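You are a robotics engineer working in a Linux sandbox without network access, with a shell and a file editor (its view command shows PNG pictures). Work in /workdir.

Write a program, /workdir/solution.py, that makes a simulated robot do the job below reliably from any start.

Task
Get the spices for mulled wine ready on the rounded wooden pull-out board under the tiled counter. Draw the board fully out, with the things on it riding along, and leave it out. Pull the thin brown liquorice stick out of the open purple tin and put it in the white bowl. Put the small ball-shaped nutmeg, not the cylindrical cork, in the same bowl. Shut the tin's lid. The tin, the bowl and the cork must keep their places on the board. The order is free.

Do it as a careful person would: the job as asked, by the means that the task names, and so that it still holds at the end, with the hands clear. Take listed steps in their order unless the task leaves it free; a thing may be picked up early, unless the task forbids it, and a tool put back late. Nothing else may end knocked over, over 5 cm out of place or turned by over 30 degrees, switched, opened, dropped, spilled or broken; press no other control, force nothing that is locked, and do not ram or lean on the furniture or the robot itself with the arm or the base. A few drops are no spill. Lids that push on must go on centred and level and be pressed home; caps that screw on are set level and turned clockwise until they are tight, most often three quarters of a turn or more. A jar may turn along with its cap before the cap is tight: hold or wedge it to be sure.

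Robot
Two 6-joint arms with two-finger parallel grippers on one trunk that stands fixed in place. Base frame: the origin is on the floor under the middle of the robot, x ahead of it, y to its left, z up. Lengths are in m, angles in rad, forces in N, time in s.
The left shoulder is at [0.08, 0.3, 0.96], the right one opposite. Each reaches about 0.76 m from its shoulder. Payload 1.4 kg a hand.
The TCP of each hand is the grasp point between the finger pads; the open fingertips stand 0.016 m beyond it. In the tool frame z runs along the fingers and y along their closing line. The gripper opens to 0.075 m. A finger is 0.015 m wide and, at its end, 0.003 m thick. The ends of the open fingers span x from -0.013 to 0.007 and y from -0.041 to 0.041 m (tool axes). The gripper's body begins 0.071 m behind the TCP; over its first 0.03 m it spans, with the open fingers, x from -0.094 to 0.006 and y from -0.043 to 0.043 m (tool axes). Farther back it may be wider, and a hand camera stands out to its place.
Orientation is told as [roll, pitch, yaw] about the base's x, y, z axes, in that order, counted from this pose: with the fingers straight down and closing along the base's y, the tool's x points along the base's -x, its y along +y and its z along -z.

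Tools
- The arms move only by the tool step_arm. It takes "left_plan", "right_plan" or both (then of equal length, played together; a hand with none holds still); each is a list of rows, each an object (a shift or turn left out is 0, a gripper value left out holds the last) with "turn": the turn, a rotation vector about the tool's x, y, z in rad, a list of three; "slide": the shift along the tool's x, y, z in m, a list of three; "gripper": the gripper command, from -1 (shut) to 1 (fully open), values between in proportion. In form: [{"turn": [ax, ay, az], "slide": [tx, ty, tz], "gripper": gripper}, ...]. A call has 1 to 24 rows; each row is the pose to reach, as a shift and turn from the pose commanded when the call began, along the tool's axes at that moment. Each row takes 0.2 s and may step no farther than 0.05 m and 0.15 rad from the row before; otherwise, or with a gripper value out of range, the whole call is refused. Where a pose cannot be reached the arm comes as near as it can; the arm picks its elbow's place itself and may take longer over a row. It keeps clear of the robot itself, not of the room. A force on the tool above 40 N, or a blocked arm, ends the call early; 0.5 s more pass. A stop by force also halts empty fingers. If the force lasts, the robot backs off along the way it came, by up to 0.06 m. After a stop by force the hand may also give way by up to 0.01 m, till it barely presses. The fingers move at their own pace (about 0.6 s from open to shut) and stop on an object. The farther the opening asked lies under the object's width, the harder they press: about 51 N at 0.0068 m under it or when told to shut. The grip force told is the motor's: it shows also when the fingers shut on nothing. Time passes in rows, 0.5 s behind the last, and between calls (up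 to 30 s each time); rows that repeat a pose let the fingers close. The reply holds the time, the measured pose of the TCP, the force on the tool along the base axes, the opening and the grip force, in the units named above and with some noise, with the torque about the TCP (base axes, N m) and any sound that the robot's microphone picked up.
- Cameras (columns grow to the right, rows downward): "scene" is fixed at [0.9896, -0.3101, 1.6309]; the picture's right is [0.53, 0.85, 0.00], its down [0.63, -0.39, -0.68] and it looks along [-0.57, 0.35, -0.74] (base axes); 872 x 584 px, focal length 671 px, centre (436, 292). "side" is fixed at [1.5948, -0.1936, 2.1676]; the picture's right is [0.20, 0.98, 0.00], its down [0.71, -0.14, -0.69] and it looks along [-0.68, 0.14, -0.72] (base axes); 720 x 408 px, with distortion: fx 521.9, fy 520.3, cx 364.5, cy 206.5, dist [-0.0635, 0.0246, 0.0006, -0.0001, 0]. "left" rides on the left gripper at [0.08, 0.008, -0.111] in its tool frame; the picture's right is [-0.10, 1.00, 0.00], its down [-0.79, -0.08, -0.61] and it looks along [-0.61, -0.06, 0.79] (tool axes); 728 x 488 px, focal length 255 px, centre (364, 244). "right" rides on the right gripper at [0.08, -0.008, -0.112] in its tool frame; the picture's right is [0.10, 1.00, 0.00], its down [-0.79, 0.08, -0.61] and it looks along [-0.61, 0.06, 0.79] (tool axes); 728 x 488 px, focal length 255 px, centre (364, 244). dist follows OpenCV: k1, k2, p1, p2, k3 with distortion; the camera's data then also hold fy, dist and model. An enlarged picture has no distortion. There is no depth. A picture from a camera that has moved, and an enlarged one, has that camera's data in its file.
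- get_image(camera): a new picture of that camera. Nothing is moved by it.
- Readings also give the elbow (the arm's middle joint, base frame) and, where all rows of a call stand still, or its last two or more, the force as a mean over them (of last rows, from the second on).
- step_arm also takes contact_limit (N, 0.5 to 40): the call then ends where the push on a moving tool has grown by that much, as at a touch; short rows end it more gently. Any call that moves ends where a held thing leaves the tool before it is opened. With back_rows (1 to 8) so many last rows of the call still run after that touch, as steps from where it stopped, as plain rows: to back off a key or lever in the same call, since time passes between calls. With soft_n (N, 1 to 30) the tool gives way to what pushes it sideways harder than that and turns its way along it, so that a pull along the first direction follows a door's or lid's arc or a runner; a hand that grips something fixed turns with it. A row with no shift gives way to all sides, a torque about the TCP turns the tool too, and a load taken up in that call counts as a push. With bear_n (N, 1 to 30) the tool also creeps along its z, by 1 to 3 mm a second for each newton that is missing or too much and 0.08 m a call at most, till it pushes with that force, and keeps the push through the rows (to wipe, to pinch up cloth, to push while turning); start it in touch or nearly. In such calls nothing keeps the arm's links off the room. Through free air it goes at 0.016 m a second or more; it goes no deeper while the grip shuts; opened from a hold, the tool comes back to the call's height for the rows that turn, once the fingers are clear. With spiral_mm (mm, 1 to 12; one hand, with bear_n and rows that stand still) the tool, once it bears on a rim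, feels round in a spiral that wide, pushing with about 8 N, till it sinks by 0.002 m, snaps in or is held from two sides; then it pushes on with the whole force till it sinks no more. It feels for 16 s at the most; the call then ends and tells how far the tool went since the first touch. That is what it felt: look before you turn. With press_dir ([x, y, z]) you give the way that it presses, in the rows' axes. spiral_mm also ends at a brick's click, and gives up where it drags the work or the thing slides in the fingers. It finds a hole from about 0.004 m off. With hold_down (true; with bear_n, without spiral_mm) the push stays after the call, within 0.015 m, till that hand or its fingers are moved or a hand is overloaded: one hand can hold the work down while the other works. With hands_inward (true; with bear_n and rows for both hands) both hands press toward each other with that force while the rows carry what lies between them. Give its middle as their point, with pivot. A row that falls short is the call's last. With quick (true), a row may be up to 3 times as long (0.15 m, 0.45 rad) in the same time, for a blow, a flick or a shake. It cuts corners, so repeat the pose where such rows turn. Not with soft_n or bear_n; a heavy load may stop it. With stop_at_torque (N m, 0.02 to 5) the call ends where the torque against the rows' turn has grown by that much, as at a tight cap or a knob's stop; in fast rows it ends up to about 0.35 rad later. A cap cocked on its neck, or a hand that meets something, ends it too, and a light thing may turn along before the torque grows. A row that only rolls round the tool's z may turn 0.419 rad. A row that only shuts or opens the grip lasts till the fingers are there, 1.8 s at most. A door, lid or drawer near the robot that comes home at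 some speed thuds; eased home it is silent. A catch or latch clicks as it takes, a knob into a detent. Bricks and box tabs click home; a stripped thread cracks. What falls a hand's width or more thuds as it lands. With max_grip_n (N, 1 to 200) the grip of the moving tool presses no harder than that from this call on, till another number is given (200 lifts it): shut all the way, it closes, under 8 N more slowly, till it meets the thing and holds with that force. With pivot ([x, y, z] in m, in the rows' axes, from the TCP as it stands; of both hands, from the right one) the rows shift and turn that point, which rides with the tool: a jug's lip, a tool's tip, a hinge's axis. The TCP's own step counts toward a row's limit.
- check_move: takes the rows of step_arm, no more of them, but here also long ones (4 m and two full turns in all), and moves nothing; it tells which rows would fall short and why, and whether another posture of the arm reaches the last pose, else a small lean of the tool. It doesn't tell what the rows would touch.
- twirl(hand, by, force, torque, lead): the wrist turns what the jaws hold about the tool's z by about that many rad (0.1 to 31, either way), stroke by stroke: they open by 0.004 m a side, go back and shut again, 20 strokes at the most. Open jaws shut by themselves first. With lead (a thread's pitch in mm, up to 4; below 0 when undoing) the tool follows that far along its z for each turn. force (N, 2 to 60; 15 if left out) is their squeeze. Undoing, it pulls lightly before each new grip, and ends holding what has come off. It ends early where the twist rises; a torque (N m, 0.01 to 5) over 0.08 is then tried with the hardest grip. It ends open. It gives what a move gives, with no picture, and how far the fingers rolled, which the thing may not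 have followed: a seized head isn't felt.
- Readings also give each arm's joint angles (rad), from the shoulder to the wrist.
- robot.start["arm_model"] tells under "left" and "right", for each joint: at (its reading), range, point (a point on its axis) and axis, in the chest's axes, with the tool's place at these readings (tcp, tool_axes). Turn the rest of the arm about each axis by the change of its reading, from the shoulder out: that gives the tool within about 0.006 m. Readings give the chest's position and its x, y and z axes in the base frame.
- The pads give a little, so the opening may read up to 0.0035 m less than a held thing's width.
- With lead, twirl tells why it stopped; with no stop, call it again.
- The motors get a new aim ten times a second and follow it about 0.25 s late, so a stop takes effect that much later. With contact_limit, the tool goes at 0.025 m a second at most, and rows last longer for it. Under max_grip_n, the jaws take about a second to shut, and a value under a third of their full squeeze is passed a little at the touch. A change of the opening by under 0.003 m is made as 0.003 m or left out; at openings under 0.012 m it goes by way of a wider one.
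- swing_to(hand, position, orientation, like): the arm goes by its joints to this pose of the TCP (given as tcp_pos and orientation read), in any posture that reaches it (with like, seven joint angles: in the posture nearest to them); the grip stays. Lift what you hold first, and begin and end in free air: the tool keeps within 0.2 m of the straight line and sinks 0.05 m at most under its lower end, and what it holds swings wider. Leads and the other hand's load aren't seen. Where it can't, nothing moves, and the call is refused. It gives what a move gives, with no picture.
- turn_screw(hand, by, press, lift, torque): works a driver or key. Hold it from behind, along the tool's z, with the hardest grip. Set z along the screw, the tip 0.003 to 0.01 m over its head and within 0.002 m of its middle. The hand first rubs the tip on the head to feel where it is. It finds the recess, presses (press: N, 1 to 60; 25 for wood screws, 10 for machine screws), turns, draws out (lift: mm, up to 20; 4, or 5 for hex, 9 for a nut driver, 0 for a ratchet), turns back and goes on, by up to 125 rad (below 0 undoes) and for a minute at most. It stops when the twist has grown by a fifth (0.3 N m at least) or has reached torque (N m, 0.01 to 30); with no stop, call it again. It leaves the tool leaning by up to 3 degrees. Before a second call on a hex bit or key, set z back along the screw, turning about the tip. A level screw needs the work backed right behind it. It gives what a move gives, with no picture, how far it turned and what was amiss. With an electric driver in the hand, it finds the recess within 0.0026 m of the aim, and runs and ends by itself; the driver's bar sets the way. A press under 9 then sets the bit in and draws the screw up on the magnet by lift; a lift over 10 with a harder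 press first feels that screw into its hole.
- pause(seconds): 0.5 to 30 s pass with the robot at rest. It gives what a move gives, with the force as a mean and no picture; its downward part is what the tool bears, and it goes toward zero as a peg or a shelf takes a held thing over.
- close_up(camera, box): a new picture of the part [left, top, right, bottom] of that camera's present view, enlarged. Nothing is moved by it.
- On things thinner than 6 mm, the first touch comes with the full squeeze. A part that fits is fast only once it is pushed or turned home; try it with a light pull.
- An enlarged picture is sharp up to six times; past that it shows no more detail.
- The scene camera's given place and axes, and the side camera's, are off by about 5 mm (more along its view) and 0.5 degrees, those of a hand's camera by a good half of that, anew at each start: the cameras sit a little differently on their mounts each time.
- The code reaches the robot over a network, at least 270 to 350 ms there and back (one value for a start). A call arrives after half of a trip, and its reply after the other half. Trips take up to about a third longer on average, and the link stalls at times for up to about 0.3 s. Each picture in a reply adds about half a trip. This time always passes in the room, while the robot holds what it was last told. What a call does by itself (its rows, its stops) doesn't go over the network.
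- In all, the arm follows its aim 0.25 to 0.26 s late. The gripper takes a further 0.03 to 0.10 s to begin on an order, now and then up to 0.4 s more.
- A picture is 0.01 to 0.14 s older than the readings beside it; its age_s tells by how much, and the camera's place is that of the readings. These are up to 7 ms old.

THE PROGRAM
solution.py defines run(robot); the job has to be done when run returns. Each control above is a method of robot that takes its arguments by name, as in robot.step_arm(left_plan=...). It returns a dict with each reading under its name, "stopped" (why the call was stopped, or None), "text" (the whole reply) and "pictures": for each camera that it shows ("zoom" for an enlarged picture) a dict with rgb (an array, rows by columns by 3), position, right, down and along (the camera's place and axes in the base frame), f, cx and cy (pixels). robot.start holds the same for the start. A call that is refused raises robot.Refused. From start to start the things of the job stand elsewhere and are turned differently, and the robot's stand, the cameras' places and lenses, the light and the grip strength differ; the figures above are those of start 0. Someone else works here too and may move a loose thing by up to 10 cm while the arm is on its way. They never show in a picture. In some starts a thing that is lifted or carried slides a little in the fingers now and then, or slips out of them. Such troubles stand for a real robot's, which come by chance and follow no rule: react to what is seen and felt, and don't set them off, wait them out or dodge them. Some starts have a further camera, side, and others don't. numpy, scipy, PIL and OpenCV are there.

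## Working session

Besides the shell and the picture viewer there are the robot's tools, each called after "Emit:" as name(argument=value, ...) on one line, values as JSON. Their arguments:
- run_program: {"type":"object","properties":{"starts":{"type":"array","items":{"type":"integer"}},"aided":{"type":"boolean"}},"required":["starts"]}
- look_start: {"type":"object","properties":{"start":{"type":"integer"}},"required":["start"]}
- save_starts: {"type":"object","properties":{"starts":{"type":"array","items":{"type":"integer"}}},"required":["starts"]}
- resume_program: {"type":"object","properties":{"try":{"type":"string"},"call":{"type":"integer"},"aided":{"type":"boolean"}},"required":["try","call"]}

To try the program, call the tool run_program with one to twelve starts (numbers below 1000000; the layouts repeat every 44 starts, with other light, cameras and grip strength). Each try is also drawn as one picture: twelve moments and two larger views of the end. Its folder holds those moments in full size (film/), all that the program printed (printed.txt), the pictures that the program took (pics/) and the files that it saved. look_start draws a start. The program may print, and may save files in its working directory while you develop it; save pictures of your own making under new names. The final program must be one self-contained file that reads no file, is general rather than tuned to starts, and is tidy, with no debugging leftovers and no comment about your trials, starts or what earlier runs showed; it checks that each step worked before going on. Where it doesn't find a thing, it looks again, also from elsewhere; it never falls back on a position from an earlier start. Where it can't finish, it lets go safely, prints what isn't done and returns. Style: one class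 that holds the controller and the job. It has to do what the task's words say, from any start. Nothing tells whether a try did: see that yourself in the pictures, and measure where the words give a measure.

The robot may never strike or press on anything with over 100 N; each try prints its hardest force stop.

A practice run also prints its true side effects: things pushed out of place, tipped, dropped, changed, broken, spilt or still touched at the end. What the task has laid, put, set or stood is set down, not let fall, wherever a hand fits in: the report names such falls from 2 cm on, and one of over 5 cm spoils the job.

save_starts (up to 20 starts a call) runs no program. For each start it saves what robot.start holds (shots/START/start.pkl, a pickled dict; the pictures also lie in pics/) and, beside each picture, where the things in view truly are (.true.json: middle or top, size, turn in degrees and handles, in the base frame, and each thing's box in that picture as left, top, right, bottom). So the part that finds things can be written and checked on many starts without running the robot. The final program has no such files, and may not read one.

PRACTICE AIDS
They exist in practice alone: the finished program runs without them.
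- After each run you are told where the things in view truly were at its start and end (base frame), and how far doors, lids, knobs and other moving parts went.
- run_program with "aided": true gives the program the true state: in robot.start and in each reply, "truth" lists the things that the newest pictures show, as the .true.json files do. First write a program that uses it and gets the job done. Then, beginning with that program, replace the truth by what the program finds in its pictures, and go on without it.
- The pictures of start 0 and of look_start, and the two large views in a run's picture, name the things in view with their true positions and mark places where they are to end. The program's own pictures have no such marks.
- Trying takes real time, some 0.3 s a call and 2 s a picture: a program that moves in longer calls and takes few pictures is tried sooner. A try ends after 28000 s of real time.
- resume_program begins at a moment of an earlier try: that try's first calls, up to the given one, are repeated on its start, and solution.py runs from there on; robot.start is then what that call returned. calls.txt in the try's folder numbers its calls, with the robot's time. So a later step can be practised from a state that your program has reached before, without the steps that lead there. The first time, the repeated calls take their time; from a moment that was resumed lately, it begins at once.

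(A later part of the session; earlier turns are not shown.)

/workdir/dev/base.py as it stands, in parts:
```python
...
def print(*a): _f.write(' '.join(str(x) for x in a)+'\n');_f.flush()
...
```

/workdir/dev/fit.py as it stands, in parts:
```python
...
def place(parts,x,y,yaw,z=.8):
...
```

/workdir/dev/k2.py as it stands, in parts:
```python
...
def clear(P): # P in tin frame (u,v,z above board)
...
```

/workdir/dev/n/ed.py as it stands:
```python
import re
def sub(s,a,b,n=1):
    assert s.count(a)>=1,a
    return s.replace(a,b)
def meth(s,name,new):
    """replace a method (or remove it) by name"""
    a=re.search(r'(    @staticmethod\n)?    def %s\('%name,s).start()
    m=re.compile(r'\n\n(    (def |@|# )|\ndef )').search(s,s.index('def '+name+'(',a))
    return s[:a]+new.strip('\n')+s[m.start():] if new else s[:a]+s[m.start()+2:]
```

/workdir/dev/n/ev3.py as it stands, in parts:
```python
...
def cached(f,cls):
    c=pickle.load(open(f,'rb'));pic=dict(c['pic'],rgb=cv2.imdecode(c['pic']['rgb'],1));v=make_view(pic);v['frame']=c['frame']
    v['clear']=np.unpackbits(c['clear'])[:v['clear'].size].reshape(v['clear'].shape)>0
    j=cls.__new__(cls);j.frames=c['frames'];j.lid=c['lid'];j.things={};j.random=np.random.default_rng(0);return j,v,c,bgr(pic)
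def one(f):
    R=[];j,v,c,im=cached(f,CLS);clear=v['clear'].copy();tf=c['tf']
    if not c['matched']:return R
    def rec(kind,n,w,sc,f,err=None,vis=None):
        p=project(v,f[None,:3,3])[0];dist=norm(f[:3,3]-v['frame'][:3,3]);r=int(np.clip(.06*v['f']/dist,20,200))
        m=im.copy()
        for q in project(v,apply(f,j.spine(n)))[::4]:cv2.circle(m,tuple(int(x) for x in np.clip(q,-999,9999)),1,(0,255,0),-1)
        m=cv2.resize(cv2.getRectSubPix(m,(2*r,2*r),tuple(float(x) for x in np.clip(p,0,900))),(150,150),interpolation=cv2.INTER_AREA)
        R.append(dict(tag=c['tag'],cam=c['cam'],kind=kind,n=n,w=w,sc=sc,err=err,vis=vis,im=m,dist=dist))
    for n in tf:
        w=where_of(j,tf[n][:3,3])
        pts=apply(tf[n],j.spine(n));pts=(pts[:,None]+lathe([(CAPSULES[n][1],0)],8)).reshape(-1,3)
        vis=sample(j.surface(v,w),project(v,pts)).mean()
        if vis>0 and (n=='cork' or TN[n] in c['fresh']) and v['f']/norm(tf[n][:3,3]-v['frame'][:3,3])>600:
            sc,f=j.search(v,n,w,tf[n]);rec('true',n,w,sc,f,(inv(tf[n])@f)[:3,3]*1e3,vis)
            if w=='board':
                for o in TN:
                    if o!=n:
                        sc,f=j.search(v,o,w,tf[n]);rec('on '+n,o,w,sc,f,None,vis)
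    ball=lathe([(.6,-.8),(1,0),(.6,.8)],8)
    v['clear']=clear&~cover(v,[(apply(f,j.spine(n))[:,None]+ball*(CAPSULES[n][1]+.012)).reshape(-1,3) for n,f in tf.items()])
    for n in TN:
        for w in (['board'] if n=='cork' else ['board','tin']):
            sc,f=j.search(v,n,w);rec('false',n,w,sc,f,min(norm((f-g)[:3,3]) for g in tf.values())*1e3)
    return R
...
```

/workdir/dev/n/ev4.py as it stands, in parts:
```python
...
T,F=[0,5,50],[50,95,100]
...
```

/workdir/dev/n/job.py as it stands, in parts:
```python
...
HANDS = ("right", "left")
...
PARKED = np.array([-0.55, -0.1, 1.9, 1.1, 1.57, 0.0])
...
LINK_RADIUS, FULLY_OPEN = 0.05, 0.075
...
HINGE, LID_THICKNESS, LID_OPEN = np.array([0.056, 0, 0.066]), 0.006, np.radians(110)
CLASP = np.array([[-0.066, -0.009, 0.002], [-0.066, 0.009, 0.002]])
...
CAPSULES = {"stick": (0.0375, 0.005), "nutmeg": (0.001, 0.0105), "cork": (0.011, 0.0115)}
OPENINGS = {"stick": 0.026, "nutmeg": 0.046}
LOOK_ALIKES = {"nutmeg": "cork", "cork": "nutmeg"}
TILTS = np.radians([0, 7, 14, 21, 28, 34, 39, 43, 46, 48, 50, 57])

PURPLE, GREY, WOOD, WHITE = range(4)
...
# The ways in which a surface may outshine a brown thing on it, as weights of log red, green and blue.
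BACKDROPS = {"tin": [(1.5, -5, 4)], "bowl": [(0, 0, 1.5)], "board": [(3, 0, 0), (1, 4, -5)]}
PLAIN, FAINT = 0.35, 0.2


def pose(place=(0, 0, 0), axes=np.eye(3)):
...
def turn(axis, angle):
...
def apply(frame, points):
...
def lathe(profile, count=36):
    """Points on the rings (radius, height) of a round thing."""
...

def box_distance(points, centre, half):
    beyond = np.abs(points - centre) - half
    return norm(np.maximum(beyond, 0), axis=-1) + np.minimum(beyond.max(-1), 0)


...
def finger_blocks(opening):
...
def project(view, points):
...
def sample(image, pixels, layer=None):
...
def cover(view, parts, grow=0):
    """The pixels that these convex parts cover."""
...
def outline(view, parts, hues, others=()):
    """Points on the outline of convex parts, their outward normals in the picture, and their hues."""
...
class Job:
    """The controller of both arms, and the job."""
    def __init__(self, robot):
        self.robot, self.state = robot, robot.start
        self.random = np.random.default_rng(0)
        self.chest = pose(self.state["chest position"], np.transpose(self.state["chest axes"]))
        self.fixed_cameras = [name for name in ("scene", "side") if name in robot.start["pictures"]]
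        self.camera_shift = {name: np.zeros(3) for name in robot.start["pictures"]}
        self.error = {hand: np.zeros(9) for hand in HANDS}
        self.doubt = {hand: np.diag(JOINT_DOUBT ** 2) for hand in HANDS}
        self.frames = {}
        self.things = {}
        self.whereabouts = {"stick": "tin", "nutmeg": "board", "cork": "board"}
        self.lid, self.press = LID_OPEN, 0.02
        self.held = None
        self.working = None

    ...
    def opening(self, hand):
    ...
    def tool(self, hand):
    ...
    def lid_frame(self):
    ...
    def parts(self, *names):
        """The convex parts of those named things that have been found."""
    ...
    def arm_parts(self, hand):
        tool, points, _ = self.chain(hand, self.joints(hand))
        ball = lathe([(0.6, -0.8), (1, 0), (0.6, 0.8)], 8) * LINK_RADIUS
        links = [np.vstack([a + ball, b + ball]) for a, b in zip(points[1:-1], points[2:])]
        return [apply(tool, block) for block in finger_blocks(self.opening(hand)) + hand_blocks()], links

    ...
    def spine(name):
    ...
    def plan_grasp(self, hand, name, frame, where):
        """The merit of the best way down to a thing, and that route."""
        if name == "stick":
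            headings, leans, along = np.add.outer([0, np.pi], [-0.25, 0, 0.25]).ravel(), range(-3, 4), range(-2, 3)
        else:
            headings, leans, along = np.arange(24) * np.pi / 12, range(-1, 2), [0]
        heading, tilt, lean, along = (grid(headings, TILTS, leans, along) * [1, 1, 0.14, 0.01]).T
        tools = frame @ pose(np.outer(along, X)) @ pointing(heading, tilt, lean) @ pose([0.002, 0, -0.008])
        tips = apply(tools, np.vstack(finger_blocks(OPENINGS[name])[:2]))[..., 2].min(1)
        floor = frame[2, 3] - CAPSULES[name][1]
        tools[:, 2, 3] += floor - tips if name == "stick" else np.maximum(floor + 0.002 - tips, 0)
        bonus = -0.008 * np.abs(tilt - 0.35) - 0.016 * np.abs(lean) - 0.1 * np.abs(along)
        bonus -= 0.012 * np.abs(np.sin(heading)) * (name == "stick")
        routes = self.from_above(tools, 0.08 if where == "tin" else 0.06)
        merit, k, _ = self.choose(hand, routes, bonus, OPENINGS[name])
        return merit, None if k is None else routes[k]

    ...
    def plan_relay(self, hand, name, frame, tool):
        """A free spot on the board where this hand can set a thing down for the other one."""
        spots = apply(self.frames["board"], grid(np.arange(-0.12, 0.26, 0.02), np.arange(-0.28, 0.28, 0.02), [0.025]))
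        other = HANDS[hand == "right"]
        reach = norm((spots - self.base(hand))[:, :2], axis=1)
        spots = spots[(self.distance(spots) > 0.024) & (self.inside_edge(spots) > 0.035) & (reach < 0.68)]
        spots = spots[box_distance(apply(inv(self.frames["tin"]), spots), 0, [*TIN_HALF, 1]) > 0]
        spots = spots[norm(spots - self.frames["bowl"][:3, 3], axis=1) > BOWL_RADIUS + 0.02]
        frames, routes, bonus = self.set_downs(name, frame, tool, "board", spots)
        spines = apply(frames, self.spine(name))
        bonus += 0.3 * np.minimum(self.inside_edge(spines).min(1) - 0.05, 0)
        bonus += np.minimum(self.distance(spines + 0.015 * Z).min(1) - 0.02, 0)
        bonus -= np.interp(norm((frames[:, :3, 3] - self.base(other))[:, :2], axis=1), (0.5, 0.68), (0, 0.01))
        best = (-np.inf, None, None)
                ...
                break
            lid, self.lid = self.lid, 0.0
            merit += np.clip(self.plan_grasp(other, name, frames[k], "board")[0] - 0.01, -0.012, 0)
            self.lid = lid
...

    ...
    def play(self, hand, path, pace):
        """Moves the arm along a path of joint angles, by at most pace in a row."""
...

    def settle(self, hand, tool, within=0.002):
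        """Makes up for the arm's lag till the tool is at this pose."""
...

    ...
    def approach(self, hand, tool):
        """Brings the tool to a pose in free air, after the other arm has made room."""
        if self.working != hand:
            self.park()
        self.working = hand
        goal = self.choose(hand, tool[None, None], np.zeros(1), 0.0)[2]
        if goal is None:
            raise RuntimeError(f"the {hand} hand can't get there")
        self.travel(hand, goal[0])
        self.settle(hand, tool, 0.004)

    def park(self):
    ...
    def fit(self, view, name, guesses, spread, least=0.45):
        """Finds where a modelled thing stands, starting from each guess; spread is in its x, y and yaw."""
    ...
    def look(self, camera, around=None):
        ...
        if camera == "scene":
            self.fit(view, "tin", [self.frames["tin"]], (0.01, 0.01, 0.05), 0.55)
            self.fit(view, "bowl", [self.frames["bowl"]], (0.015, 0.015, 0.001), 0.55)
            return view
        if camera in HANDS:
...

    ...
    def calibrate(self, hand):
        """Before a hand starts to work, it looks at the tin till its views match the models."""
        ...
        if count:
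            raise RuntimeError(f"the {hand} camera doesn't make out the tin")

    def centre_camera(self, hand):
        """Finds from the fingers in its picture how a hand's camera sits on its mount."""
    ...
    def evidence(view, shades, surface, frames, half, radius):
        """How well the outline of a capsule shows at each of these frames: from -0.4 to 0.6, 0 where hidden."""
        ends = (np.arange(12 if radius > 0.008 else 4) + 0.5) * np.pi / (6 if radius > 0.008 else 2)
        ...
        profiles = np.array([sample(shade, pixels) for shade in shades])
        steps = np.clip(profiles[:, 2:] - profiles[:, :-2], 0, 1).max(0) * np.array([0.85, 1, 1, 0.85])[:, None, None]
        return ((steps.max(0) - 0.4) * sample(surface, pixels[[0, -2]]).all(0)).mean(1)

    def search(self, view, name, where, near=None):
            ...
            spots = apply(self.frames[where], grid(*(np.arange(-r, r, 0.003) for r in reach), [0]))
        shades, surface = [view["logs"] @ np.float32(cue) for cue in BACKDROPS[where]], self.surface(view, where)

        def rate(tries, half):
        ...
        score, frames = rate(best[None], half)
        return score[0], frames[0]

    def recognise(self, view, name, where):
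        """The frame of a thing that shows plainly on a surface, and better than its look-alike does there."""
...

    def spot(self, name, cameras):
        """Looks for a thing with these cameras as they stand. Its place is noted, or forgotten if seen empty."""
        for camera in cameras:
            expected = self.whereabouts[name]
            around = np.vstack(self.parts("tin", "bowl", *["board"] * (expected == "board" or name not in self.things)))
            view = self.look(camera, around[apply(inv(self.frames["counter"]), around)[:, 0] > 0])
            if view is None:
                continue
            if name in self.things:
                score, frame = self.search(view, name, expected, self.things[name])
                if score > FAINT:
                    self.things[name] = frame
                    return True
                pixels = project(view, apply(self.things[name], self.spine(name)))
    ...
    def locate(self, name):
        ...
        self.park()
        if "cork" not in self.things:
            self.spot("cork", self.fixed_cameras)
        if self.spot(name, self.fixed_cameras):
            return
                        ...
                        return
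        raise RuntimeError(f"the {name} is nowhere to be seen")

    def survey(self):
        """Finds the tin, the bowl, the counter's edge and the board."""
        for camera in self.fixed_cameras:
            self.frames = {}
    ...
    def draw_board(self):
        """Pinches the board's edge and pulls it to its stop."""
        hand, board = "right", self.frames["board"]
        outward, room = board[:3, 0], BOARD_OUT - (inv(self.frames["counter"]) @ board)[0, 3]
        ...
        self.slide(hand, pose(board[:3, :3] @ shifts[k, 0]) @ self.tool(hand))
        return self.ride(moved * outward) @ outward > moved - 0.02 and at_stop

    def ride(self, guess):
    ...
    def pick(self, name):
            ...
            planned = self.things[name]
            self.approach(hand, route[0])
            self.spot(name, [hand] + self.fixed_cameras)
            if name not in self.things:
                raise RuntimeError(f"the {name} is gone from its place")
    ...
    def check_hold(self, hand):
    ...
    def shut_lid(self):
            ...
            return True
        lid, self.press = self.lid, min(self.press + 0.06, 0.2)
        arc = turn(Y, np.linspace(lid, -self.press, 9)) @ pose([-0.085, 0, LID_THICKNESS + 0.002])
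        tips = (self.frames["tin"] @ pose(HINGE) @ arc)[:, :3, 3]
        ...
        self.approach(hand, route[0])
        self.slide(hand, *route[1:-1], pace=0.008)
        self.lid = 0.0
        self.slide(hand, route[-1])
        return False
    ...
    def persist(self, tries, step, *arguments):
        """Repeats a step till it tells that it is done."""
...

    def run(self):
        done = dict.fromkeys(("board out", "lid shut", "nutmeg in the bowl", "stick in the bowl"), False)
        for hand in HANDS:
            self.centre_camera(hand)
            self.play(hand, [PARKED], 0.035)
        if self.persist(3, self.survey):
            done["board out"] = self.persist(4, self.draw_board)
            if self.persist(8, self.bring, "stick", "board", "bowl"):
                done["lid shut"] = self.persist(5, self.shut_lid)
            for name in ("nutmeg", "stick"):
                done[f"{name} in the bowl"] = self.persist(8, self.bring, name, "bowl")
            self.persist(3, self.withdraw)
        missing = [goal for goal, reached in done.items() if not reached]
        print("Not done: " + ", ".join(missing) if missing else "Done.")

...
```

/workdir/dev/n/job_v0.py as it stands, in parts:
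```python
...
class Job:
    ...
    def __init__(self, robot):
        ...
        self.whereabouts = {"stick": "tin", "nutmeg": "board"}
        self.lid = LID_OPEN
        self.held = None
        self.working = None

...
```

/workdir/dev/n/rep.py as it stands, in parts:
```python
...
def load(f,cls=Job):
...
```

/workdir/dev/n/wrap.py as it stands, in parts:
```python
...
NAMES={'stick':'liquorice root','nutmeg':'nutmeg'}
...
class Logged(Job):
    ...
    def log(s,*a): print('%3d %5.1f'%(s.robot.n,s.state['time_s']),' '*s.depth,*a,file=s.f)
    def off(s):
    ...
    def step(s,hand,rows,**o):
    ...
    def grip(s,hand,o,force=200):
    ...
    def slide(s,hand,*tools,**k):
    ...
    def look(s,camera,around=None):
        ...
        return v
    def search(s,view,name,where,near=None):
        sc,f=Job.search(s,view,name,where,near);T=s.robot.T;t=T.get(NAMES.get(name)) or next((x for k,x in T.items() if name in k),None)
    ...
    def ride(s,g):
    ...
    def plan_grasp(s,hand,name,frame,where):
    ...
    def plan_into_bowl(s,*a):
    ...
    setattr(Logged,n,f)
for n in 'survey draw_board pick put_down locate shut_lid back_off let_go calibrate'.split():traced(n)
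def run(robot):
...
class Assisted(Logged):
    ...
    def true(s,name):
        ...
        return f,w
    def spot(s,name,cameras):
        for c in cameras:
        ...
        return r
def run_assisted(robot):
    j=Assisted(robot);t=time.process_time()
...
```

```bash
cd /workdir/dev/n; cp job.py job_v1.py; cat > e1.py <<'E'
from ed import *
s=open('job.py').read()
s=sub(s,'''BACKDROPS = {"tin": [(1.5, -5, 4)], "bowl": [(0, 0, 1.5)], "board": [(3, 0, 0), (1, 4, -5)]}
PLAIN, FAINT = 0.35, 0.2
''','''BACKDROPS = {"tin": [(2.5, -9, 7)], "bowl": [(0, 0, 2.5)], "board": [(4.5, 0, 0), (1.5, 6, -7.5)]}
# The evidence that a thing needs, and what counts toward it on its expected surface, at its known place, or for
# the cork's longer outline.
PLAIN, EXPECTED, KNOWN, LONGER = 0.45, 0.07, 0.2, 0.1
''')
s=sub(s,'''LOOK_ALIKES = {"nutmeg": "cork", "cork": "nutmeg"}''','''LOOK_ALIKES = {"nutmeg": "cork", "cork": "nutmeg"}
BALL = [(0.6, -0.8), (1, 0), (0.6, 0.8)]''')
s=sub(s,'''        self.lid, self.press = LID_OPEN, 0.02
''','''        self.lid = LID_OPEN
        self.drawn = None
''')
s=sub(s,'''def box_distance(''','''def swell(points, radius):
    """Points round a ball at each of these points."""
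    return (points[:, None] + radius * lathe([(0.6, -0.8), (1, 0), (0.6, 0.8)], 8)).reshape(-1, 3)


def box_distance(''')
s=sub(s,'''
BALL = [(0.6, -0.8), (1, 0), (0.6, 0.8)]''','')
s=sub(s,'''        ball = lathe([(0.6, -0.8), (1, 0), (0.6, 0.8)], 8) * LINK_RADIUS
        links = [np.vstack([a + ball, b + ball]) for a, b in zip(points[1:-1], points[2:])]
''','''        links = [swell(points[k:k + 2], LINK_RADIUS) for k in range(1, 5)]
''')
s=sub(s,'''        floor = frame[2, 3] - CAPSULES[name][1]
        tools[:, 2, 3] += floor - tips if name == "stick" else np.maximum(floor + 0.002 - tips, 0)
''','''        tools[:, 2, 3] += frame[2, 3] - CAPSULES[name][1] - tips
''')
s=sub(s,'''    def settle(self''','''    def press(self, hand, force):
        """Lets the tool sink till it bears on what is under it."""
        self.step(hand, [{"slide": [0, 0, 0]}] * 8, bear_n=force, press_dir=(-self.tool(hand)[2, :3]).tolist())

    def settle(self''')
s=sub(s,'''            self.fit(view, "tin", [self.frames["tin"]], (0.01, 0.01, 0.05), 0.55)
            self.fit(view, "bowl", [self.frames["bowl"]], (0.015, 0.015, 0.001), 0.55)
''','''            for name, yaw in (("tin", 0.05), ("bowl", 0.001)):
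                if not self.fit(view, name, [self.frames[name]], (0.012, 0.012, yaw), 0.55):
                    guesses = self.frames[name] @ pose(lathe([(0.04, 0), (0.08, 0)], 8))
                    self.fit(view, name, guesses, (0.02, 0.02, 2 * yaw), 0.8)
''')
s=sub(s,'''            raise RuntimeError(f"the {hand} camera doesn't make out the tin")
''','''            self.park()
            self.look("scene")
            raise RuntimeError(f"the {hand} camera doesn't make out the tin")
        if "nutmeg" not in self.things:
            self.spot("nutmeg", [hand])
''')
s=meth(s,'surface','''
    def surface(self, view, where, name):
        """The pixels in which the tin's floor or lid, the bowl's inside or the board could show this thing."""
        box, lid, bowl, board, counter = *self.parts("tin"), *self.parts("bowl", "board", "counter")
        shown, hiding = {"board": (board, [box, lid, bowl, counter]), "bowl": (bowl, [lid]),
                         "tin": (box, [lid]) if self.lid > 0.5 else (lid, [])}[where]
        top = shown[:, 2].max()
        hiding.append(swell(apply(self.lid_frame(), CLASP), 0.008))
        hidden = ~cover(view, [shown[shown[:, 2] > top - 0.001]]) | cover(view, hiding)
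        if where == "board":
            others = [other for other in self.things if other != name and self.whereabouts[other] == "board"]
            halos = [swell(apply(self.things[other], self.spine(other)), 3 * CAPSULES[other][1]) for other in others]
            hidden |= cover(view, halos) | (view["hues"][PURPLE] > 0.25)
        above = view["frame"][2, 3] > top + 0.015
        return view["clear"] & (cv2.dilate(np.uint8(hidden), np.ones((5, 5))) == 0) & above
''')
s=sub(s,'''        """How well the outline of a capsule shows at each of these frames: from -0.4 to 0.6, 0 where hidden."""''',
'''        """How sharply the outline of a capsule shows at each of these frames: -0.4 to 0.6, and 0 where hidden."""''')
s=sub(s,'''        steps = np.clip(profiles[:, 2:] - profiles[:, :-2], 0, 1).max(0) * np.array([0.85, 1, 1, 0.85])[:, None, None]
''','''        steps = profiles[:, 2:] - profiles[:, :-2] - 0.35 * np.maximum(profiles[:, -1:] - profiles[:, :1], 0)
        steps = np.clip(steps, 0, 1).max(0) * np.array([0.85, 1, 1, 0.85])[:, None, None]
''')
s=sub(s,'''        shades, surface = [view["logs"] @ np.float32(cue) for cue in BACKDROPS[where]], self.surface(view, where)
''','''        shades = [view["logs"] @ np.float32(cue) for cue in BACKDROPS[where][:1 if name == "stick" else 2]]
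        surface = self.surface(view, where, name)
''')
s=sub(s,"        return score[0], frames[0]\n","        return score[0] + LONGER * (name == \"cork\"), frames[0]\n")
s=meth(s,'recognise','''
    def recognise(self, view, name):
        """Tells whether a thing shows in a view. Its place is noted, or forgotten if that is seen to be empty."""
        expected, known = self.whereabouts[name], self.things.get(name)
        searches, in_sight = [], True
        if known is not None:
            pixels = project(view, apply(known, self.spine(name)))
            in_sight = sample(self.surface(view, expected, name), pixels).mean() > 0.7
            searches.append((KNOWN, expected, known))
        if in_sight:
            self.things.pop(name, None)
            searches += [(EXPECTED * (where == expected), where, None) for where in BACKDROPS
                         if where == expected or name != "cork"]
        finds = [(*self.search(view, name, where, near), trust, where) for trust, where, near in searches]
        score, frame, trust, where = max(finds, key=lambda find: find[0] + find[2])
        rival = LOOK_ALIKES.get(name) if where == "board" else None
        if score + trust < PLAIN or rival and self.search(view, rival, where, frame)[0] > score:
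            return False
        self.things[name], self.whereabouts[name] = frame, where
        return True
''')
s=meth(s,'spot','''
    def spot(self, name, cameras):
        """Looks for a thing with these cameras as they stand, and for the cork till that is found."""
        for camera in cameras:
            anywhere = name not in self.things or "cork" not in self.things or self.whereabouts[name] == "board"
            around = np.vstack(self.parts("tin", "bowl", *["board"] * anywhere))
            view = self.look(camera, around[apply(inv(self.frames["counter"]), around)[:, 0] > 0])
            if view is not None and "cork" not in self.things:
                self.recognise(view, "cork")
            if view is not None and self.recognise(view, name):
                return True
        return False
''')
s=sub(s,'''        if "cork" not in self.things:
            self.spot("cork", self.fixed_cameras)
''','')
s=sub(s,'''        raise RuntimeError(f"the {name} is nowhere to be seen")''','''        self.things.clear()
        raise RuntimeError(f"the {name} is nowhere to be seen")''')
s=sub(s,'''        """Finds the tin, the bowl, the counter's edge and the board."""
''','''        """Takes the arms aside, and finds the tin, the bowl, the counter's edge and the board."""
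        for hand in HANDS:
            self.centre_camera(hand)
            self.play(hand, [PARKED], 0.035)
''')
s=sub(s,'''        """Pinches the board's edge and pulls it to its stop."""
        hand, board''','''        """Tells whether the board is at its stop; if not, pinches its edge and pulls it there."""
        if self.drawn is not None:
            self.park()
            self.look("scene")
            back = (self.drawn - self.travels()).min()
            if back < 0.006:
                return True
            self.frames["board"], self.drawn = self.frames["board"] @ pose(-back * X), None
        hand, board''')
s=sub(s,'''        return self.ride(moved * outward) @ outward > moved - 0.02 and at_stop
''','''        if self.ride(moved * outward) @ outward > moved - 0.02 and at_stop:
            self.drawn = self.travels()
        return self.drawn is not None

    def travels(self):
        """How far the tin and the bowl are from the counter's edge."""
        return np.array([(inv(self.frames["counter"]) @ self.frames[name])[0, 3] for name in ("tin", "bowl")])
''')
s=meth(s,'pick','''
    def hand_for(self, name):
        """The hand that takes a thing best, and if it can, straight on to the bowl."""
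        merits = {}
        for hand in HANDS:
            merit, route = self.plan_grasp(hand, name, self.things[name], self.whereabouts[name])
            if route is not None:
                merits[hand] = merit + 0.006 * (self.plan_into_bowl(hand, name, self.things[name], route[-1])[0] > 0.004)
        if not merits:
            self.things.clear()
            raise RuntimeError(f"no hand can get at the {name}")
        return max(merits, key=merits.get)

    def hover(self, hand, name):
        """Brings the hand over a thing and looks at it again, till it lies as planned. Gives the way down."""
        where = self.whereabouts[name]
        for _ in range(4):
            planned = self.things[name]
            route = self.plan_grasp(hand, name, planned, where)[1]
            if route is None:
                break
            self.approach(hand, route[0])
            self.spot(name, [hand] + self.fixed_cameras)
            if name not in self.things or self.whereabouts[name] != where:
                break
            move = inv(planned) @ self.things[name]
            if norm(move[:3, 3] * [0.4 if name == "stick" else 1, 1, 1]) < 0.008 and abs(move[1, 0]) < 0.15:
                return pose((self.things[name] - planned)[:3, 3]) @ route
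        raise RuntimeError(f"the {name} isn't where the {hand} hand can take it")

    def pick(self, name):
        """Sets the fingertips down on both sides of a thing, grips it and lifts it."""
        hand = self.hand_for(name)
        self.calibrate(hand)
        self.grip(hand, OPENINGS[name])
        route = self.hover(hand, name)
        self.settle(hand, route[0])
        self.slide(hand, route[2])
        self.settle(hand, route[2], 0.0015)
        self.slide(hand, pose(0.005 * Z) @ route[3], pace=0.006)
        self.press(hand, 2)
        self.grip(hand, 0.0, 25)
        self.held = name, inv(route[3]) @ self.things.pop(name)
        self.check_hold(hand)
        self.slide(hand, route[0])
        self.settle(hand, route[0], 0.005)
''')
s=sub(s,'''        self.approach(hand, route[0])
        self.check_hold(hand)
''','''        bowl = self.frames["bowl"]
        self.approach(hand, route[0])
        self.check_hold(hand)
        self.look("scene")
        if norm((self.frames["bowl"] - bowl)[:3, 3]) > 0.015:
            raise RuntimeError("the bowl has been moved")
''')
s=sub(s,'''        lid, self.press = self.lid, min(self.press + 0.06, 0.2)
        arc = turn(Y, np.linspace(lid, -self.press, 9))''','''        lid = self.lid
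        arc = turn(Y, np.linspace(lid, 0, 9))''')
s=sub(s,'''        self.slide(hand, *route[1:-1], pace=0.008)
''','''        self.slide(hand, *route[1:-1], pace=0.008)
        self.press(hand, 12)
''')
s=meth(s,'run','''
    def run(self):
        """Goes through the job twice: the second round finds that each part still holds, or mends it."""
        done = dict.fromkeys(("board out", "lid shut", "nutmeg in the bowl", "stick in the bowl"), False)
        for _ in range(2 * self.persist(3, self.survey)):
            done["board out"] = self.persist(4, self.draw_board)
            if self.persist(8, self.bring, "stick", "board", "bowl"):
                done["lid shut"] = self.persist(5, self.shut_lid)
            for name in ("nutmeg", "stick"):
                done[f"{name} in the bowl"] = self.persist(8, self.bring, name, "bowl")
        self.persist(3, self.withdraw)
        missing = [goal for goal, reached in done.items() if not reached]
        print("Not done: " + ", ".join(missing) if missing else "Done.")
''')
open('job.py','w').write(s)

w=open('wrap.py').read()
w=sub(w,'''    def search(s,view,name,where,near=None):''','''    def press(s,hand,force):
        a=s.tool(hand);Job.press(s,hand,force);b=s.tool(hand)
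        s.log('press',force,'d',(b-a)[:3,3]*1e3,'tips %.1f'%(1e3*apply(b,np.vstack(finger_blocks(s.opening(hand))[:2]))[:,2].min()),'F',np.array(s.state[hand+'_force']))
    def recognise(s,view,name):
        s.sr=[];r=Job.recognise(s,view,name);T=s.robot.T;t=T.get(NAMES.get(name,name));e=''
        if r and t:
            f=s.things[name];e='err %s'%((f[:3,3]-t['centre']-s.off())*1e3).round()+(' dyaw %.0f'%((np.degrees(np.arctan2(f[1,0],f[0,0]))-t['yaw']+90)%180-90) if name=='stick' else '')
        s.log('  rec',name,s.whereabouts[name] if r else 'NO',' '.join(s.sr),e,'' if NAMES.get(name,name) in s.robot.fresh else '(unseen)');return r
    def search(s,view,name,where,near=None):
        sc,f=Job.search(s,view,name,where,near);s.sr.append('%s:%.2f'%(where[:3] if near is None else 'near'+name[0],sc));return sc,f
    def xsearch(s,view,name,where,near=None):''')
w=sub(w,"for n in 'survey draw_board pick put_down locate shut_lid back_off let_go calibrate'.split()","for n in 'draw_board pick put_down locate shut_lid back_off let_go'.split()")
a=w.index("    def spot(s,name,cameras):");b=w.index("def run_assisted")
w=w[:a]+'''    def recognise(s,view,name):
        r=Logged.recognise(s,view,name);t=s.true(name)
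        if r and t is not None and not(norm((inv(t[0])@s.things[name])[:3,3]*[.4 if name=='stick' else 1,1,.3])<(.03 if t[1]=='bowl' else .02) and s.whereabouts[name]==t[1]):
            s.log('WRONG',name)
        return r
'''+w[b:]
open('wrap.py','w').write(w)
E
python3 e1.py; sed -i 's/j.surface(v,w)/j.surface(v,w,n)/' ev.py ev3.py; sed -i "s/j.things={};j.random/j.things={};j.whereabouts={};j.random/" ev3.py; export OMP_NUM_THREADS=1 OPENBLAS_NUM_THREADS=1; python3 ev3.py Job; python3 ev4.py; cat t2.py | head -60
```

```text
sce nut T 31/37/49 F 15/30/38 oncork 50/58/60 | cork T 50/54/66 F 21/31/40 onnut 35/40/41 | stick T 47/48/56 F 16/23/31 | tin T 45/47/54 F 10/23/26  8/26/38
lef nut T 42/45/60 F 15/25/31 oncork 30/41/41 | cork T 37/40/56 F 20/31/35 onnut 41/48/52 | stick T 38/39/52 F  9/30/33 | tin T 51/53/56 F  5/23/38  5/25/36
# kinematic dry run with the truth
from job import *
import job,pickle,sys,time
sys.path.insert(0,'..');import kin
np.set_printoptions(precision=3,suppress=True,linewidth=220)
class Fake:
    Refused=KeyError
    def __init__(s,n): s.start=pickle.load(open(f'/workdir/shots/{n}/start.pkl','rb'))
class J(Job):
    def __init__(s,n):
        Job.__init__(s,Fake(n));s.state={k:v for k,v in s.state.items() if k!='pictures'};s.T=T=kin.truth(n);s.log=[]
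        fr=lambda p,y=-135:pose([p[0],p[1],.8])@turn(Z,np.radians(y))
        s.frames['tin']=fr(T['sweet tin']['centre']);s.frames['bowl']=fr(T['soup bowl']['centre'])
        s.frames['board']=fr(np.array(T['pull-out board']['handles'][0])-.275*kin.U);s.frames['counter']=s.frames['board']@pose(-.025*X)
        s.things['stick']=pose(T['liquorice root']['centre'])@turn(Z,np.radians(T['liquorice root']['yaw']))
        for k,t in T.items():
            if 'cork' in k: s.things['cork']=pose(t['centre'])@turn(Y,np.pi/2)
        s.things['nutmeg']=pose([*T['nutmeg']['centre'][:2],.8105])
    def centre_camera(s,h):pass
    def survey(s):return True
    def play(s,hand,path,pace):
        q=np.zeros(7);q[JOINTS]=path[-1];s.state[hand+'_joint angles']=q
    def step(s,*a,**k):pass
    def travel(s,hand,goal):
        rec=[];pl=s.play
        s.play=lambda h,p,pc:(rec.append(p),pl(h,p,pc))
        try:Job.travel(s,hand,goal)
        finally: del s.play
        g=s.clearance(hand,rec[0],s.opening(hand));P=s.chain(hand,rec[0])[0][:,:3,3]
        if s.held: s.log.append('carry[gap %.0f zmax %.0f edge %.0f]'%(g.min()*1e3,(P[:,2].max()-.8)*1e3,s.inside_edge(P).min()*1e3))
        elif g.min()<min(.015,g[-1]-.003): s.log.append('TRAVEL %.0f'%(g.min()*1e3))
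    def grip(s,hand,o,force=200):
        s.state[hand+'_gripper_width']=o if o or force==200 else 2*CAPSULES[s.cur][1]
    def look(s,c,around=None):
        s.error[c][0]=1e-9;s.doubt[c]=s.doubt[c]*.1
        return dict(matched=True)
    def spot(s,name,c):s.cur=name;return True
    def pull(s,hand,o,room):
        s.slide(hand,pose(.15*o)@s.tool(hand));t=s.tool(hand);l=inv(s.frames['board'])@t
        s.log.append('pull v%.2f'%l[1,3]);return .15,True
    def ride(s,g):
        for k in('tin','bowl','board'):s.frames[k]=pose(g)@s.frames[k]
        s.things={k:pose(g)@f for k,f in s.things.items()};return g
    def lid_angle(s):return s.lid
    def pick(s,name):
        Job.pick(s,name);h=s.working;t=s.tool(h)
        s.log.append('%s %s m%.0f tilt%.0f'%(h[0].upper(),name,s.merit[h,name]*1e3,np.degrees(np.arccos(-t[2,2]))))
    merit={}
    def plan_grasp(s,hand,name,*a):
        r=Job.plan_grasp(s,hand,name,*a);s.merit[hand,name]=r[0];return r
    def plan_into_bowl(s,*a):
        r=Job.plan_into_bowl(s,*a);s.lm=r[0];return r
    def plan_relay(s,*a):
        r=Job.plan_relay(s,*a);s.lm=r[0];return r
    def put_down(s,h):
        n=s.held[0];Job.put_down(s,h);s.log.append('->%s m%.0f'%(s.whereabouts[n],s.lm*1e3))
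    def shut_lid(s):
        r=Job.shut_lid(s)
        if not r:s.log.append('lid '+s.working[0].upper())
        return r
```

```bash
cd /workdir/dev/n; python3 -c "import job; print('imports ok')"; grep -n "def hover\|def hand_for\|def press\|def travels\|def swell\|^PLAIN" job.py; sed -n 60,90p t2.py; cat /workdir/solution.py
```

```text
imports ok
52:PLAIN, EXPECTED, KNOWN, LONGER = 0.45, 0.07, 0.2, 0.1
100:def swell(points, radius):
477:    def press(self, hand, force):
864:    def travels(self):
881:    def hand_for(self, name):
893:    def hover(self, hand, name):
        return r
if __name__=='__main__':
  for n in map(int,sys.argv[1:]):
    j=J(n);t0=time.time();j.run();print(n,' | '.join(j.log),'%.0fs'%(time.time()-t0),flush=True)
import sys; sys.path.insert(0, '/workdir/dev/n')
from wrap import run_assisted as run
```

```bash
cd /workdir/dev/n; sed -i 's/for cue in BACKDROPS\[where\]\[:1 if name == "stick" else 2\]\]/for cue in BACKDROPS[where]]/' job.py
cat > ev5.py <<'E'
from rep import *
np.set_printoptions(precision=2)
R=pickle.load(open('ev.pkl','rb'));D={}
for r in R:D[r['tag'],r['kind'],r['n']]=r
for cams in (('scene','side'),('left','right')):
  for a,b in (('nutmeg','cork'),('cork','nutmeg')):
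    L=sorted((round(r['sc']-D[t,'on '+a,b]['sc'],2),round(r['sc'],2),round(r['vis'],1),t) for (t,k,n),r in D.items() if k=='true' and n==a and r['w']=='board' and r['cam'] in cams and r['vis']>.5)
    print(cams[0],a,len(L),'median',L[len(L)//2][0],[tuple(map(str,x)) for x in L[:5]])
E
python3 ev5.py
sed -i "s/    def look(s,c,around=None):/    def look(s,c,around=None):\n        if c=='scene':return None/; s/def spot(s,name,c):s.cur=name;return True/def spot(s,name,c):\n        if name in s.things:s.cur=name\n        return True/" t2.py; export OMP_NUM_THREADS=1 OPENBLAS_NUM_THREADS=1; (python3 t2.py 0 1 18 > o1.txt 2>&1 &  python3 t2.py 7 21 31 > o2.txt 2>&1; wait); cat o1.txt o2.txt | cut -c1-330
```

```text
scene nutmeg 38 median 0.14 [('-0.06', '0.39', '0.8', '013_9:025'), ('-0.03', '0.24', '0.8', '013_7:003'), ('-0.02', '0.45', '0.8', '013_9:023'), ('0.0', '0.31', '0.8', '013_1:003'), ('0.01', '0.28', '0.7', '013_1:025')]
scene cork 56 median 0.13 [('-0.0', '0.58', '1.0', '013_9:015'), ('0.01', '0.54', '1.0', '013_9:024'), ('0.01', '0.55', '1.0', '013_9:025'), ('0.03', '0.59', '1.0', '013_9:023'), ('0.04', '0.59', '1.0', '013_7:013')]
left nutmeg 26 median 0.16 [('0.04', '0.38', '0.6', '013_22:017'), ('0.06', '0.45', '1.0', '013_18:004'), ('0.07', '0.32', '0.6', '013_1:004'), ('0.07', '0.33', '0.8', '013_9:005'), ('0.08', '0.6', '1.0', '013_2:017')]
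left cork 21 median 0.26 [('0.1', '0.41', '1.0', '013_18:027'), ('0.12', '0.37', '0.9', '013_22:030'), ('0.13', '0.41', '0.6', '013_2:005'), ('0.18', '0.32', '0.6', '013_7:018'), ('0.18', '0.4', '0.7', '013_1:026')]
Done.
0 pull v-0.00 | L stick m10 tilt21 | carry[gap 26 zmax 153 edge 100] | ->board m4 | lid R | R nutmeg m12 tilt22 | carry[gap 36 zmax 147 edge 44] | ->bowl m15 | R stick m3 tilt21 | carry[gap 34 zmax 151 edge 60] | ->bowl m11 15s
Done.
1 pull v0.17 | L stick m7 tilt28 | carry[gap 35 zmax 144 edge 60] | ->board m15 | lid R | R nutmeg m12 tilt21 | carry[gap 34 zmax 129 edge 41] | ->bowl m13 | R stick m12 tilt29 | carry[gap 36 zmax 154 edge 44] | ->bowl m13 8s
Done.
18 pull v0.03 | L stick m-7 tilt50 | carry[gap 33 zmax 158 edge 40] | ->board m14 | lid R | R nutmeg m11 tilt28 | carry[gap 35 zmax 139 edge 47] | ->bowl m10 | R stick m13 tilt21 | carry[gap 35 zmax 151 edge 38] | ->bowl m5 9s
Done.
7 pull v-0.03 | L stick m11 tilt21 | carry[gap 35 zmax 133 edge 59] | ->board m-2 | lid R | R nutmeg m12 tilt22 | carry[gap 33 zmax 154 edge 27] | ->bowl m12 | L stick m15 tilt21 | carry[gap 32 zmax 177 edge 35] | ->board m13 | R stick m15 tilt21 | carry[gap 30 zmax 126 edge 38] | ->bowl m8 15s
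Done.
21 pull v0.03 | L stick m4 tilt34 | carry[gap 34 zmax 141 edge 56] | ->board m18 | lid R | R nutmeg m12 tilt22 | carry[gap 35 zmax 155 edge 26] | ->bowl m11 | R stick m15 tilt21 | carry[gap 29 zmax 147 edge 39] | ->bowl m7 8s
Done.
31 pull v0.03 | L stick m-10 tilt50 | carry[gap 34 zmax 156 edge 67] | ->board m16 | lid R | R nutmeg m12 tilt22 | carry[gap 35 zmax 161 edge 31] | ->bowl m6 | R stick m10 tilt26 | carry[gap 37 zmax 145 edge 42] | ->bowl m5 8s
```

```bash
cd /workdir/dev/n; cat > e2.py <<'E'
from ed import *
s=open('job.py').read()
s=sub(s,'''# The evidence that a thing needs, and what counts toward it on its expected surface, at its known place, or for
# the cork's longer outline.
PLAIN, EXPECTED, KNOWN, LONGER = 0.45, 0.07, 0.2, 0.1
''','''# The evidence that a thing needs, and what counts toward it on its expected surface or at its known place.
PLAIN, EXPECTED, KNOWN = 0.45, 0.08, 0.2
''')
s=sub(s,'''LOOK_ALIKES = {"nutmeg": "cork", "cork": "nutmeg"}
''','')
s=sub(s,'''PLAIN, EXPECTED, KNOWN = 0.45, 0.08, 0.2
''','''PLAIN, EXPECTED, KNOWN = 0.45, 0.08, 0.2
# What a thing may be mistaken for, and by how much that must fit better: a ball also fits a part of the cork.
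LOOK_ALIKES = {"nutmeg": ("cork", 0.0), "cork": ("nutmeg", 0.15)}
''')
s=sub(s,'''score[0] + LONGER * (name == "cork"), frames[0]''','''score[0], frames[0]''')
s=sub(s,'''        rival = LOOK_ALIKES.get(name) if where == "board" else None
        if score + trust < PLAIN or rival and self.search(view, rival, where, frame)[0] > score:
            return False
''','''        if score + trust < PLAIN:
            return False
        if where == "board" and name in LOOK_ALIKES:
            rival, lead = LOOK_ALIKES[name]
            if self.search(view, rival, where, frame)[0] > score + lead:
                return False
''')
open('job.py','w').write(s)
E
python3 e2.py; cat > lg.py <<'E'
# short digest of run logs
import sys,glob,re
for pat in sys.argv[1:]:
  for r in sorted(glob.glob('/workdir/runs/'+pat),key=lambda p:(p.split('_')[0],int(p.split('start')[-1]))):
    L=open(r+'/log.txt').read().split('\n');o=[]
    for l in L:
        t=l[10:].strip();n=l[:3].strip()
        if t.startswith('press'):
            m=re.match(r'press (\d+) d \[(.*?)\] tips (\S+)',t);o.append('p%s(%s,dz%s)'%(m[1],m[3],m[2].split()[-1]))
        elif t.startswith('> pick'):o.append('| '+t[7:10])
        elif t.startswith('grip') and ' 0.000 ->' in t:o.append(t[5].upper()+'%.0f'%(1e3*float(t.split()[4])))
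        elif t.startswith('relay'):o.append(t.replace(' ',''))
        elif t.startswith('lid#'):o.append('lid'+'/'.join(t.split()[1:]))
        elif t.startswith(('PRINT','WRONG','Traceback')):o.append('**%s %s**'%(n,t.replace('PRINT ','')[:70]))
        elif t.startswith('!!') and 'None' not in t:o.append('**%s %s**'%(n,t[:60]))
        elif 'thud' in t:o.append('thud')
        elif 'NOMATCH' in t:o.append('nomatch@'+n)
        elif t.startswith('rec') and ' NO ' in t and 'unseen' not in t:o.append('no-%s@%s'%(t[4:7],n))
    print(r.split('/')[-1],L[-2][4:9],' '.join(o))
E
python3 -c "import wrap"
```

```text
(no output)
```

Emit:
run_program(starts=[3,4,5,6,8,10], aided=true)

```text
start 3: the program ran to its end; ended at 325 s after 184 calls; force stops 0; side effects: sweet tin was pushed out of place; nutmeg was let fall 3 cm into its place; picture: runs/014_start3/film.png
truly, at the start (base frame, m): pull-out board middle [0.905, 0.179, 0.786], slid to 0.05 (shut 0.0, open 0.2); liquorice root middle [0.704, 0.138, 0.809], turned -45.0 degrees; soup bowl middle [0.77, -0.084, 0.83], turned 51.0 degrees; nutmeg middle [0.646, 0.064, 0.809], turned -57.0 degrees; sweet tin lid middle [0.652, 0.087, 0.918], turned to 110.0 degrees (shut 0.0, open 110.0); sweet tin middle [0.707, 0.141, 0.832], turned 135.0 degrees
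truly, at the end (base frame, m): pull-out board middle [0.799, 0.073, 0.786], slid to 0.1999 (shut 0.0, open 0.2); liquorice root middle [0.659, -0.198, 0.816], turned 0.0 degrees; soup bowl middle [0.664, -0.19, 0.83], turned 51.0 degrees; nutmeg middle [0.672, -0.17, 0.813], turned -88.0 degrees; sweet tin lid middle [0.565, 0.075, 0.868], turned to -0.0 degrees (shut 0.0, open 110.0)
truly, parts that move: pull-out board slides from 0 (shut) to 200 (open) mm: 50 at the start, 22.5 to 200 on the way, 199.9 at the end; sweet tin lid turns from 0 (shut) to 110 (open) degrees: 110 at the start, -0 to 110 on the way, -0 at the end; spark button slides from 0 (shut) to 4 (open) mm: -0 at the start, -0 to -0 on the way, -0 at the end
the left arm was stopped: stopped in row 22 (left hand): the arm was blocked (hand on something outside); the commanded pose is now the measured one
the stick isn't where the left hand can take it
Done.

start 4: the program ran to its end; ended at 299 s after 173 calls; force stops 2, the hardest at 40 N; side effects: sweet tin was pushed out of place; picture: runs/014_start4/film.png
truly, at the start (base frame, m): pull-out board middle [0.834, 0.179, 0.786], slid to 0.05 (shut 0.0, open 0.2); liquorice root middle [0.658, 0.071, 0.809], turned -45.0 degrees; soup bowl middle [0.697, -0.088, 0.83], turned -45.0 degrees; nutmeg middle [0.525, 0.083, 0.809], turned 130.0 degrees; sweet tin lid middle [0.606, 0.019, 0.918], turned to 110.0 degrees (shut 0.0, open 110.0); sweet tin middle [0.661, 0.074, 0.832], turned 135.0 degrees
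truly, at the end (base frame, m): pull-out board middle [0.728, 0.073, 0.786], slid to 0.1999 (shut 0.0, open 0.2); liquorice root middle [0.595, -0.181, 0.819], turned 11.0 degrees; soup bowl middle [0.59, -0.194, 0.83], turned -45.0 degrees; nutmeg middle [0.59, -0.201, 0.813], turned 97.0 degrees; sweet tin lid middle [0.54, 0.032, 0.868], turned to -0.0 degrees (shut 0.0, open 110.0); spark button middle [0.226, 0.841, 0.916], slid to -0.0 (shut 0.0, open 0.004)
truly, parts that move: pull-out board slides from 0 (shut) to 200 (open) mm: 50 at the start, 50 to 200 on the way, 199.9 at the end; sweet tin lid turns from 0 (shut) to 110 (open) degrees: 110 at the start, -0 to 110 on the way, -0 at the end; spark button slides from 0 (shut) to 4 (open) mm: -0 at the start, -0 to -0 on the way, -0 at the end
the left arm was stopped: stopped in row 18 (left hand): the force on the tool passed its limit at 40 N (the readings are from after the stop); the commanded pose is now the measured one
the left arm was stopped: stopped in row 12 (left hand): the force on the tool passed its limit at 40 N (the readings are from after the stop); the commanded pose is now the measured one
Done.

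start 5: the program ran to its end; ended at 208 s after 119 calls; force stops 0; side effects: none; picture: runs/014_start5/film.png
truly, at the start (base frame, m): pull-out board middle [0.799, 0.144, 0.786], slid to 0.05 (shut 0.0, open 0.2); liquorice root middle [0.543, 0.115, 0.809], turned -45.0 degrees; soup bowl middle [0.617, -0.08, 0.83], turned -37.0 degrees; nutmeg middle [0.461, 0.036, 0.809], turned 19.0 degrees; sweet tin lid middle [0.492, 0.063, 0.918], turned to 110.0 degrees (shut 0.0, open 110.0); sweet tin middle [0.547, 0.118, 0.832], turned 135.0 degrees; cork middle [0.738, -0.045, 0.821], turned -45.0 degrees
truly, at the end (base frame, m): pull-out board middle [0.693, 0.038, 0.786], slid to 0.1999 (shut 0.0, open 0.2); liquorice root middle [0.511, -0.186, 0.818], turned -16.0 degrees; soup bowl middle [0.511, -0.186, 0.83], turned -37.0 degrees; nutmeg middle [0.512, -0.167, 0.814], turned 25.0 degrees; sweet tin lid middle [0.442, 0.013, 0.868], turned to -0.0 degrees (shut 0.0, open 110.0); spark button middle [0.191, 0.806, 0.916], slid to -0.0 (shut 0.0, open 0.004); small burner knob middle [0.259, 0.874, 0.917], turned to 0.0 degrees (shut 0.0, open 160.0)
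truly, parts that move: pull-out board slides from 0 (shut) to 200 (open) mm: 50 at the start, 50 to 200 on the way, 199.9 at the end; sweet tin lid turns from 0 (shut) to 110 (open) degrees: 110 at the start, -0 to 110 on the way, -0 at the end; spark button slides from 0 (shut) to 4 (open) mm: -0 at the start, -0 to -0 on the way, -0 at the end; small burner knob turns from 0 (shut) to 160 (open) degrees: 0 at the start, 0 to 0 on the way, 0 at the end
Done.

start 6: the program ran to its end; ended at 458 s after 265 calls; force stops 0; side effects: sweet tin was pushed out of place; picture: runs/014_start6/film.png
truly, at the start (base frame, m): pull-out board middle [0.834, 0.179, 0.786], slid to 0.05 (shut 0.0, open 0.2); liquorice root middle [0.663, 0.065, 0.809], turned -45.0 degrees; soup bowl middle [0.702, -0.094, 0.83], turned -45.0 degrees; nutmeg middle [0.613, -0.006, 0.809], turned -123.0 degrees; sweet tin lid middle [0.612, 0.014, 0.918], turned to 110.0 degrees (shut 0.0, open 110.0); sweet tin middle [0.667, 0.069, 0.832], turned 135.0 degrees
truly, at the end (base frame, m): pull-out board middle [0.728, 0.073, 0.786], slid to 0.2 (shut 0.0, open 0.2); liquorice root middle [0.601, -0.19, 0.819], turned 3.0 degrees; soup bowl middle [0.596, -0.2, 0.83], turned -45.0 degrees; nutmeg middle [0.593, -0.205, 0.813], turned -146.0 degrees; sweet tin lid middle [0.528, 0.047, 0.868], turned to -0.0 degrees (shut 0.0, open 110.0); spark button middle [0.226, 0.841, 0.916], slid to -0.0 (shut 0.0, open 0.004)
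truly, parts that move: pull-out board slides from 0 (shut) to 200 (open) mm: 50 at the start, 50 to 200 on the way, 200 at the end; sweet tin lid turns from 0 (shut) to 110 (open) degrees: 110 at the start, -0 to 110 on the way, -0 at the end; spark button slides from 0 (shut) to 4 (open) mm: -0 at the start, -0 to -0 on the way, -0 at the end
the left arm was stopped: stopped in row 14 (left hand): the arm was blocked (hand on something outside); the commanded pose is now the measured one
the left camera doesn't make out the tin
the left camera doesn't make out the tin
the left camera doesn't make out the tin
the left camera doesn't make out the tin
the left camera doesn't make out the tin
no hand can get at the nutmeg
Done.

start 8: the program ran to its end; ended at 274 s after 160 calls; force stops 0; side effects: none; picture: runs/014_start8/film.png
truly, at the start (base frame, m): pull-out board middle [0.799, 0.215, 0.786], slid to 0.05 (shut 0.0, open 0.2); liquorice root middle [0.635, 0.093, 0.809], turned -45.0 degrees; soup bowl middle [0.674, -0.066, 0.83], turned -45.0 degrees; nutmeg middle [0.498, 0.1, 0.809], turned -132.0 degrees; sweet tin lid middle [0.584, 0.042, 0.918], turned to 110.0 degrees (shut 0.0, open 110.0); sweet tin middle [0.639, 0.097, 0.832], turned 135.0 degrees
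truly, at the end (base frame, m): pull-out board middle [0.693, 0.109, 0.786], slid to 0.2 (shut 0.0, open 0.2); liquorice root middle [0.567, -0.161, 0.817], turned -27.0 degrees; soup bowl middle [0.568, -0.172, 0.83], turned -45.0 degrees; nutmeg middle [0.563, -0.181, 0.813], turned -153.0 degrees; sweet tin lid middle [0.51, -0.002, 0.868], turned to -0.0 degrees (shut 0.0, open 110.0)
truly, parts that move: pull-out board slides from 0 (shut) to 200 (open) mm: 50 at the start, 50 to 200 on the way, 200 at the end; sweet tin lid turns from 0 (shut) to 110 (open) degrees: 110 at the start, -0 to 110 on the way, -0 at the end
the left arm was stopped: stopped in row 1 (left hand): the arm was blocked (hand on something outside); the commanded pose is now the measured one
Done.

start 10: the program ran to its end; ended at 193 s after 112 calls; force stops 0; side effects: none; picture: runs/014_start10/film.png
truly, at the start (base frame, m): pull-out board middle [0.834, 0.109, 0.786], slid to 0.05 (shut 0.0, open 0.2); liquorice root middle [0.593, 0.065, 0.809], turned -45.0 degrees; soup bowl middle [0.657, -0.131, 0.83], turned 122.0 degrees; nutmeg middle [0.491, 0.026, 0.809], turned 95.0 degrees; sweet tin lid middle [0.541, 0.014, 0.918], turned to 110.0 degrees (shut 0.0, open 110.0); sweet tin middle [0.596, 0.069, 0.832], turned 135.0 degrees; cork middle [0.787, -0.094, 0.821], turned -45.0 degrees
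truly, at the end (base frame, m): pull-out board middle [0.728, 0.003, 0.786], slid to 0.2 (shut 0.0, open 0.2); liquorice root middle [0.545, -0.24, 0.816], turned -21.0 degrees; soup bowl middle [0.55, -0.239, 0.83], turned 122.0 degrees; nutmeg middle [0.551, -0.216, 0.813], turned 38.0 degrees; sweet tin lid middle [0.491, -0.037, 0.868], turned to -0.0 degrees (shut 0.0, open 110.0); spark button middle [0.226, 0.771, 0.916], slid to -0.0 (shut 0.0, open 0.004); small burner knob middle [0.294, 0.839, 0.917], turned to 0.0 degrees (shut 0.0, open 160.0)
truly, parts that move: pull-out board slides from 0 (shut) to 200 (open) mm: 50 at the start, 50 to 200 on the way, 200 at the end; sweet tin lid turns from 0 (shut) to 110 (open) degrees: 110 at the start, -0 to 110 on the way, -0 at the end; spark button slides from 0 (shut) to 4 (open) mm: -0 at the start, -0 to -0 on the way, -0 at the end; small burner knob turns from 0 (shut) to 160 (open) degrees: 0 at the start, 0 to 0 on the way, 0 at the end
Done.
```

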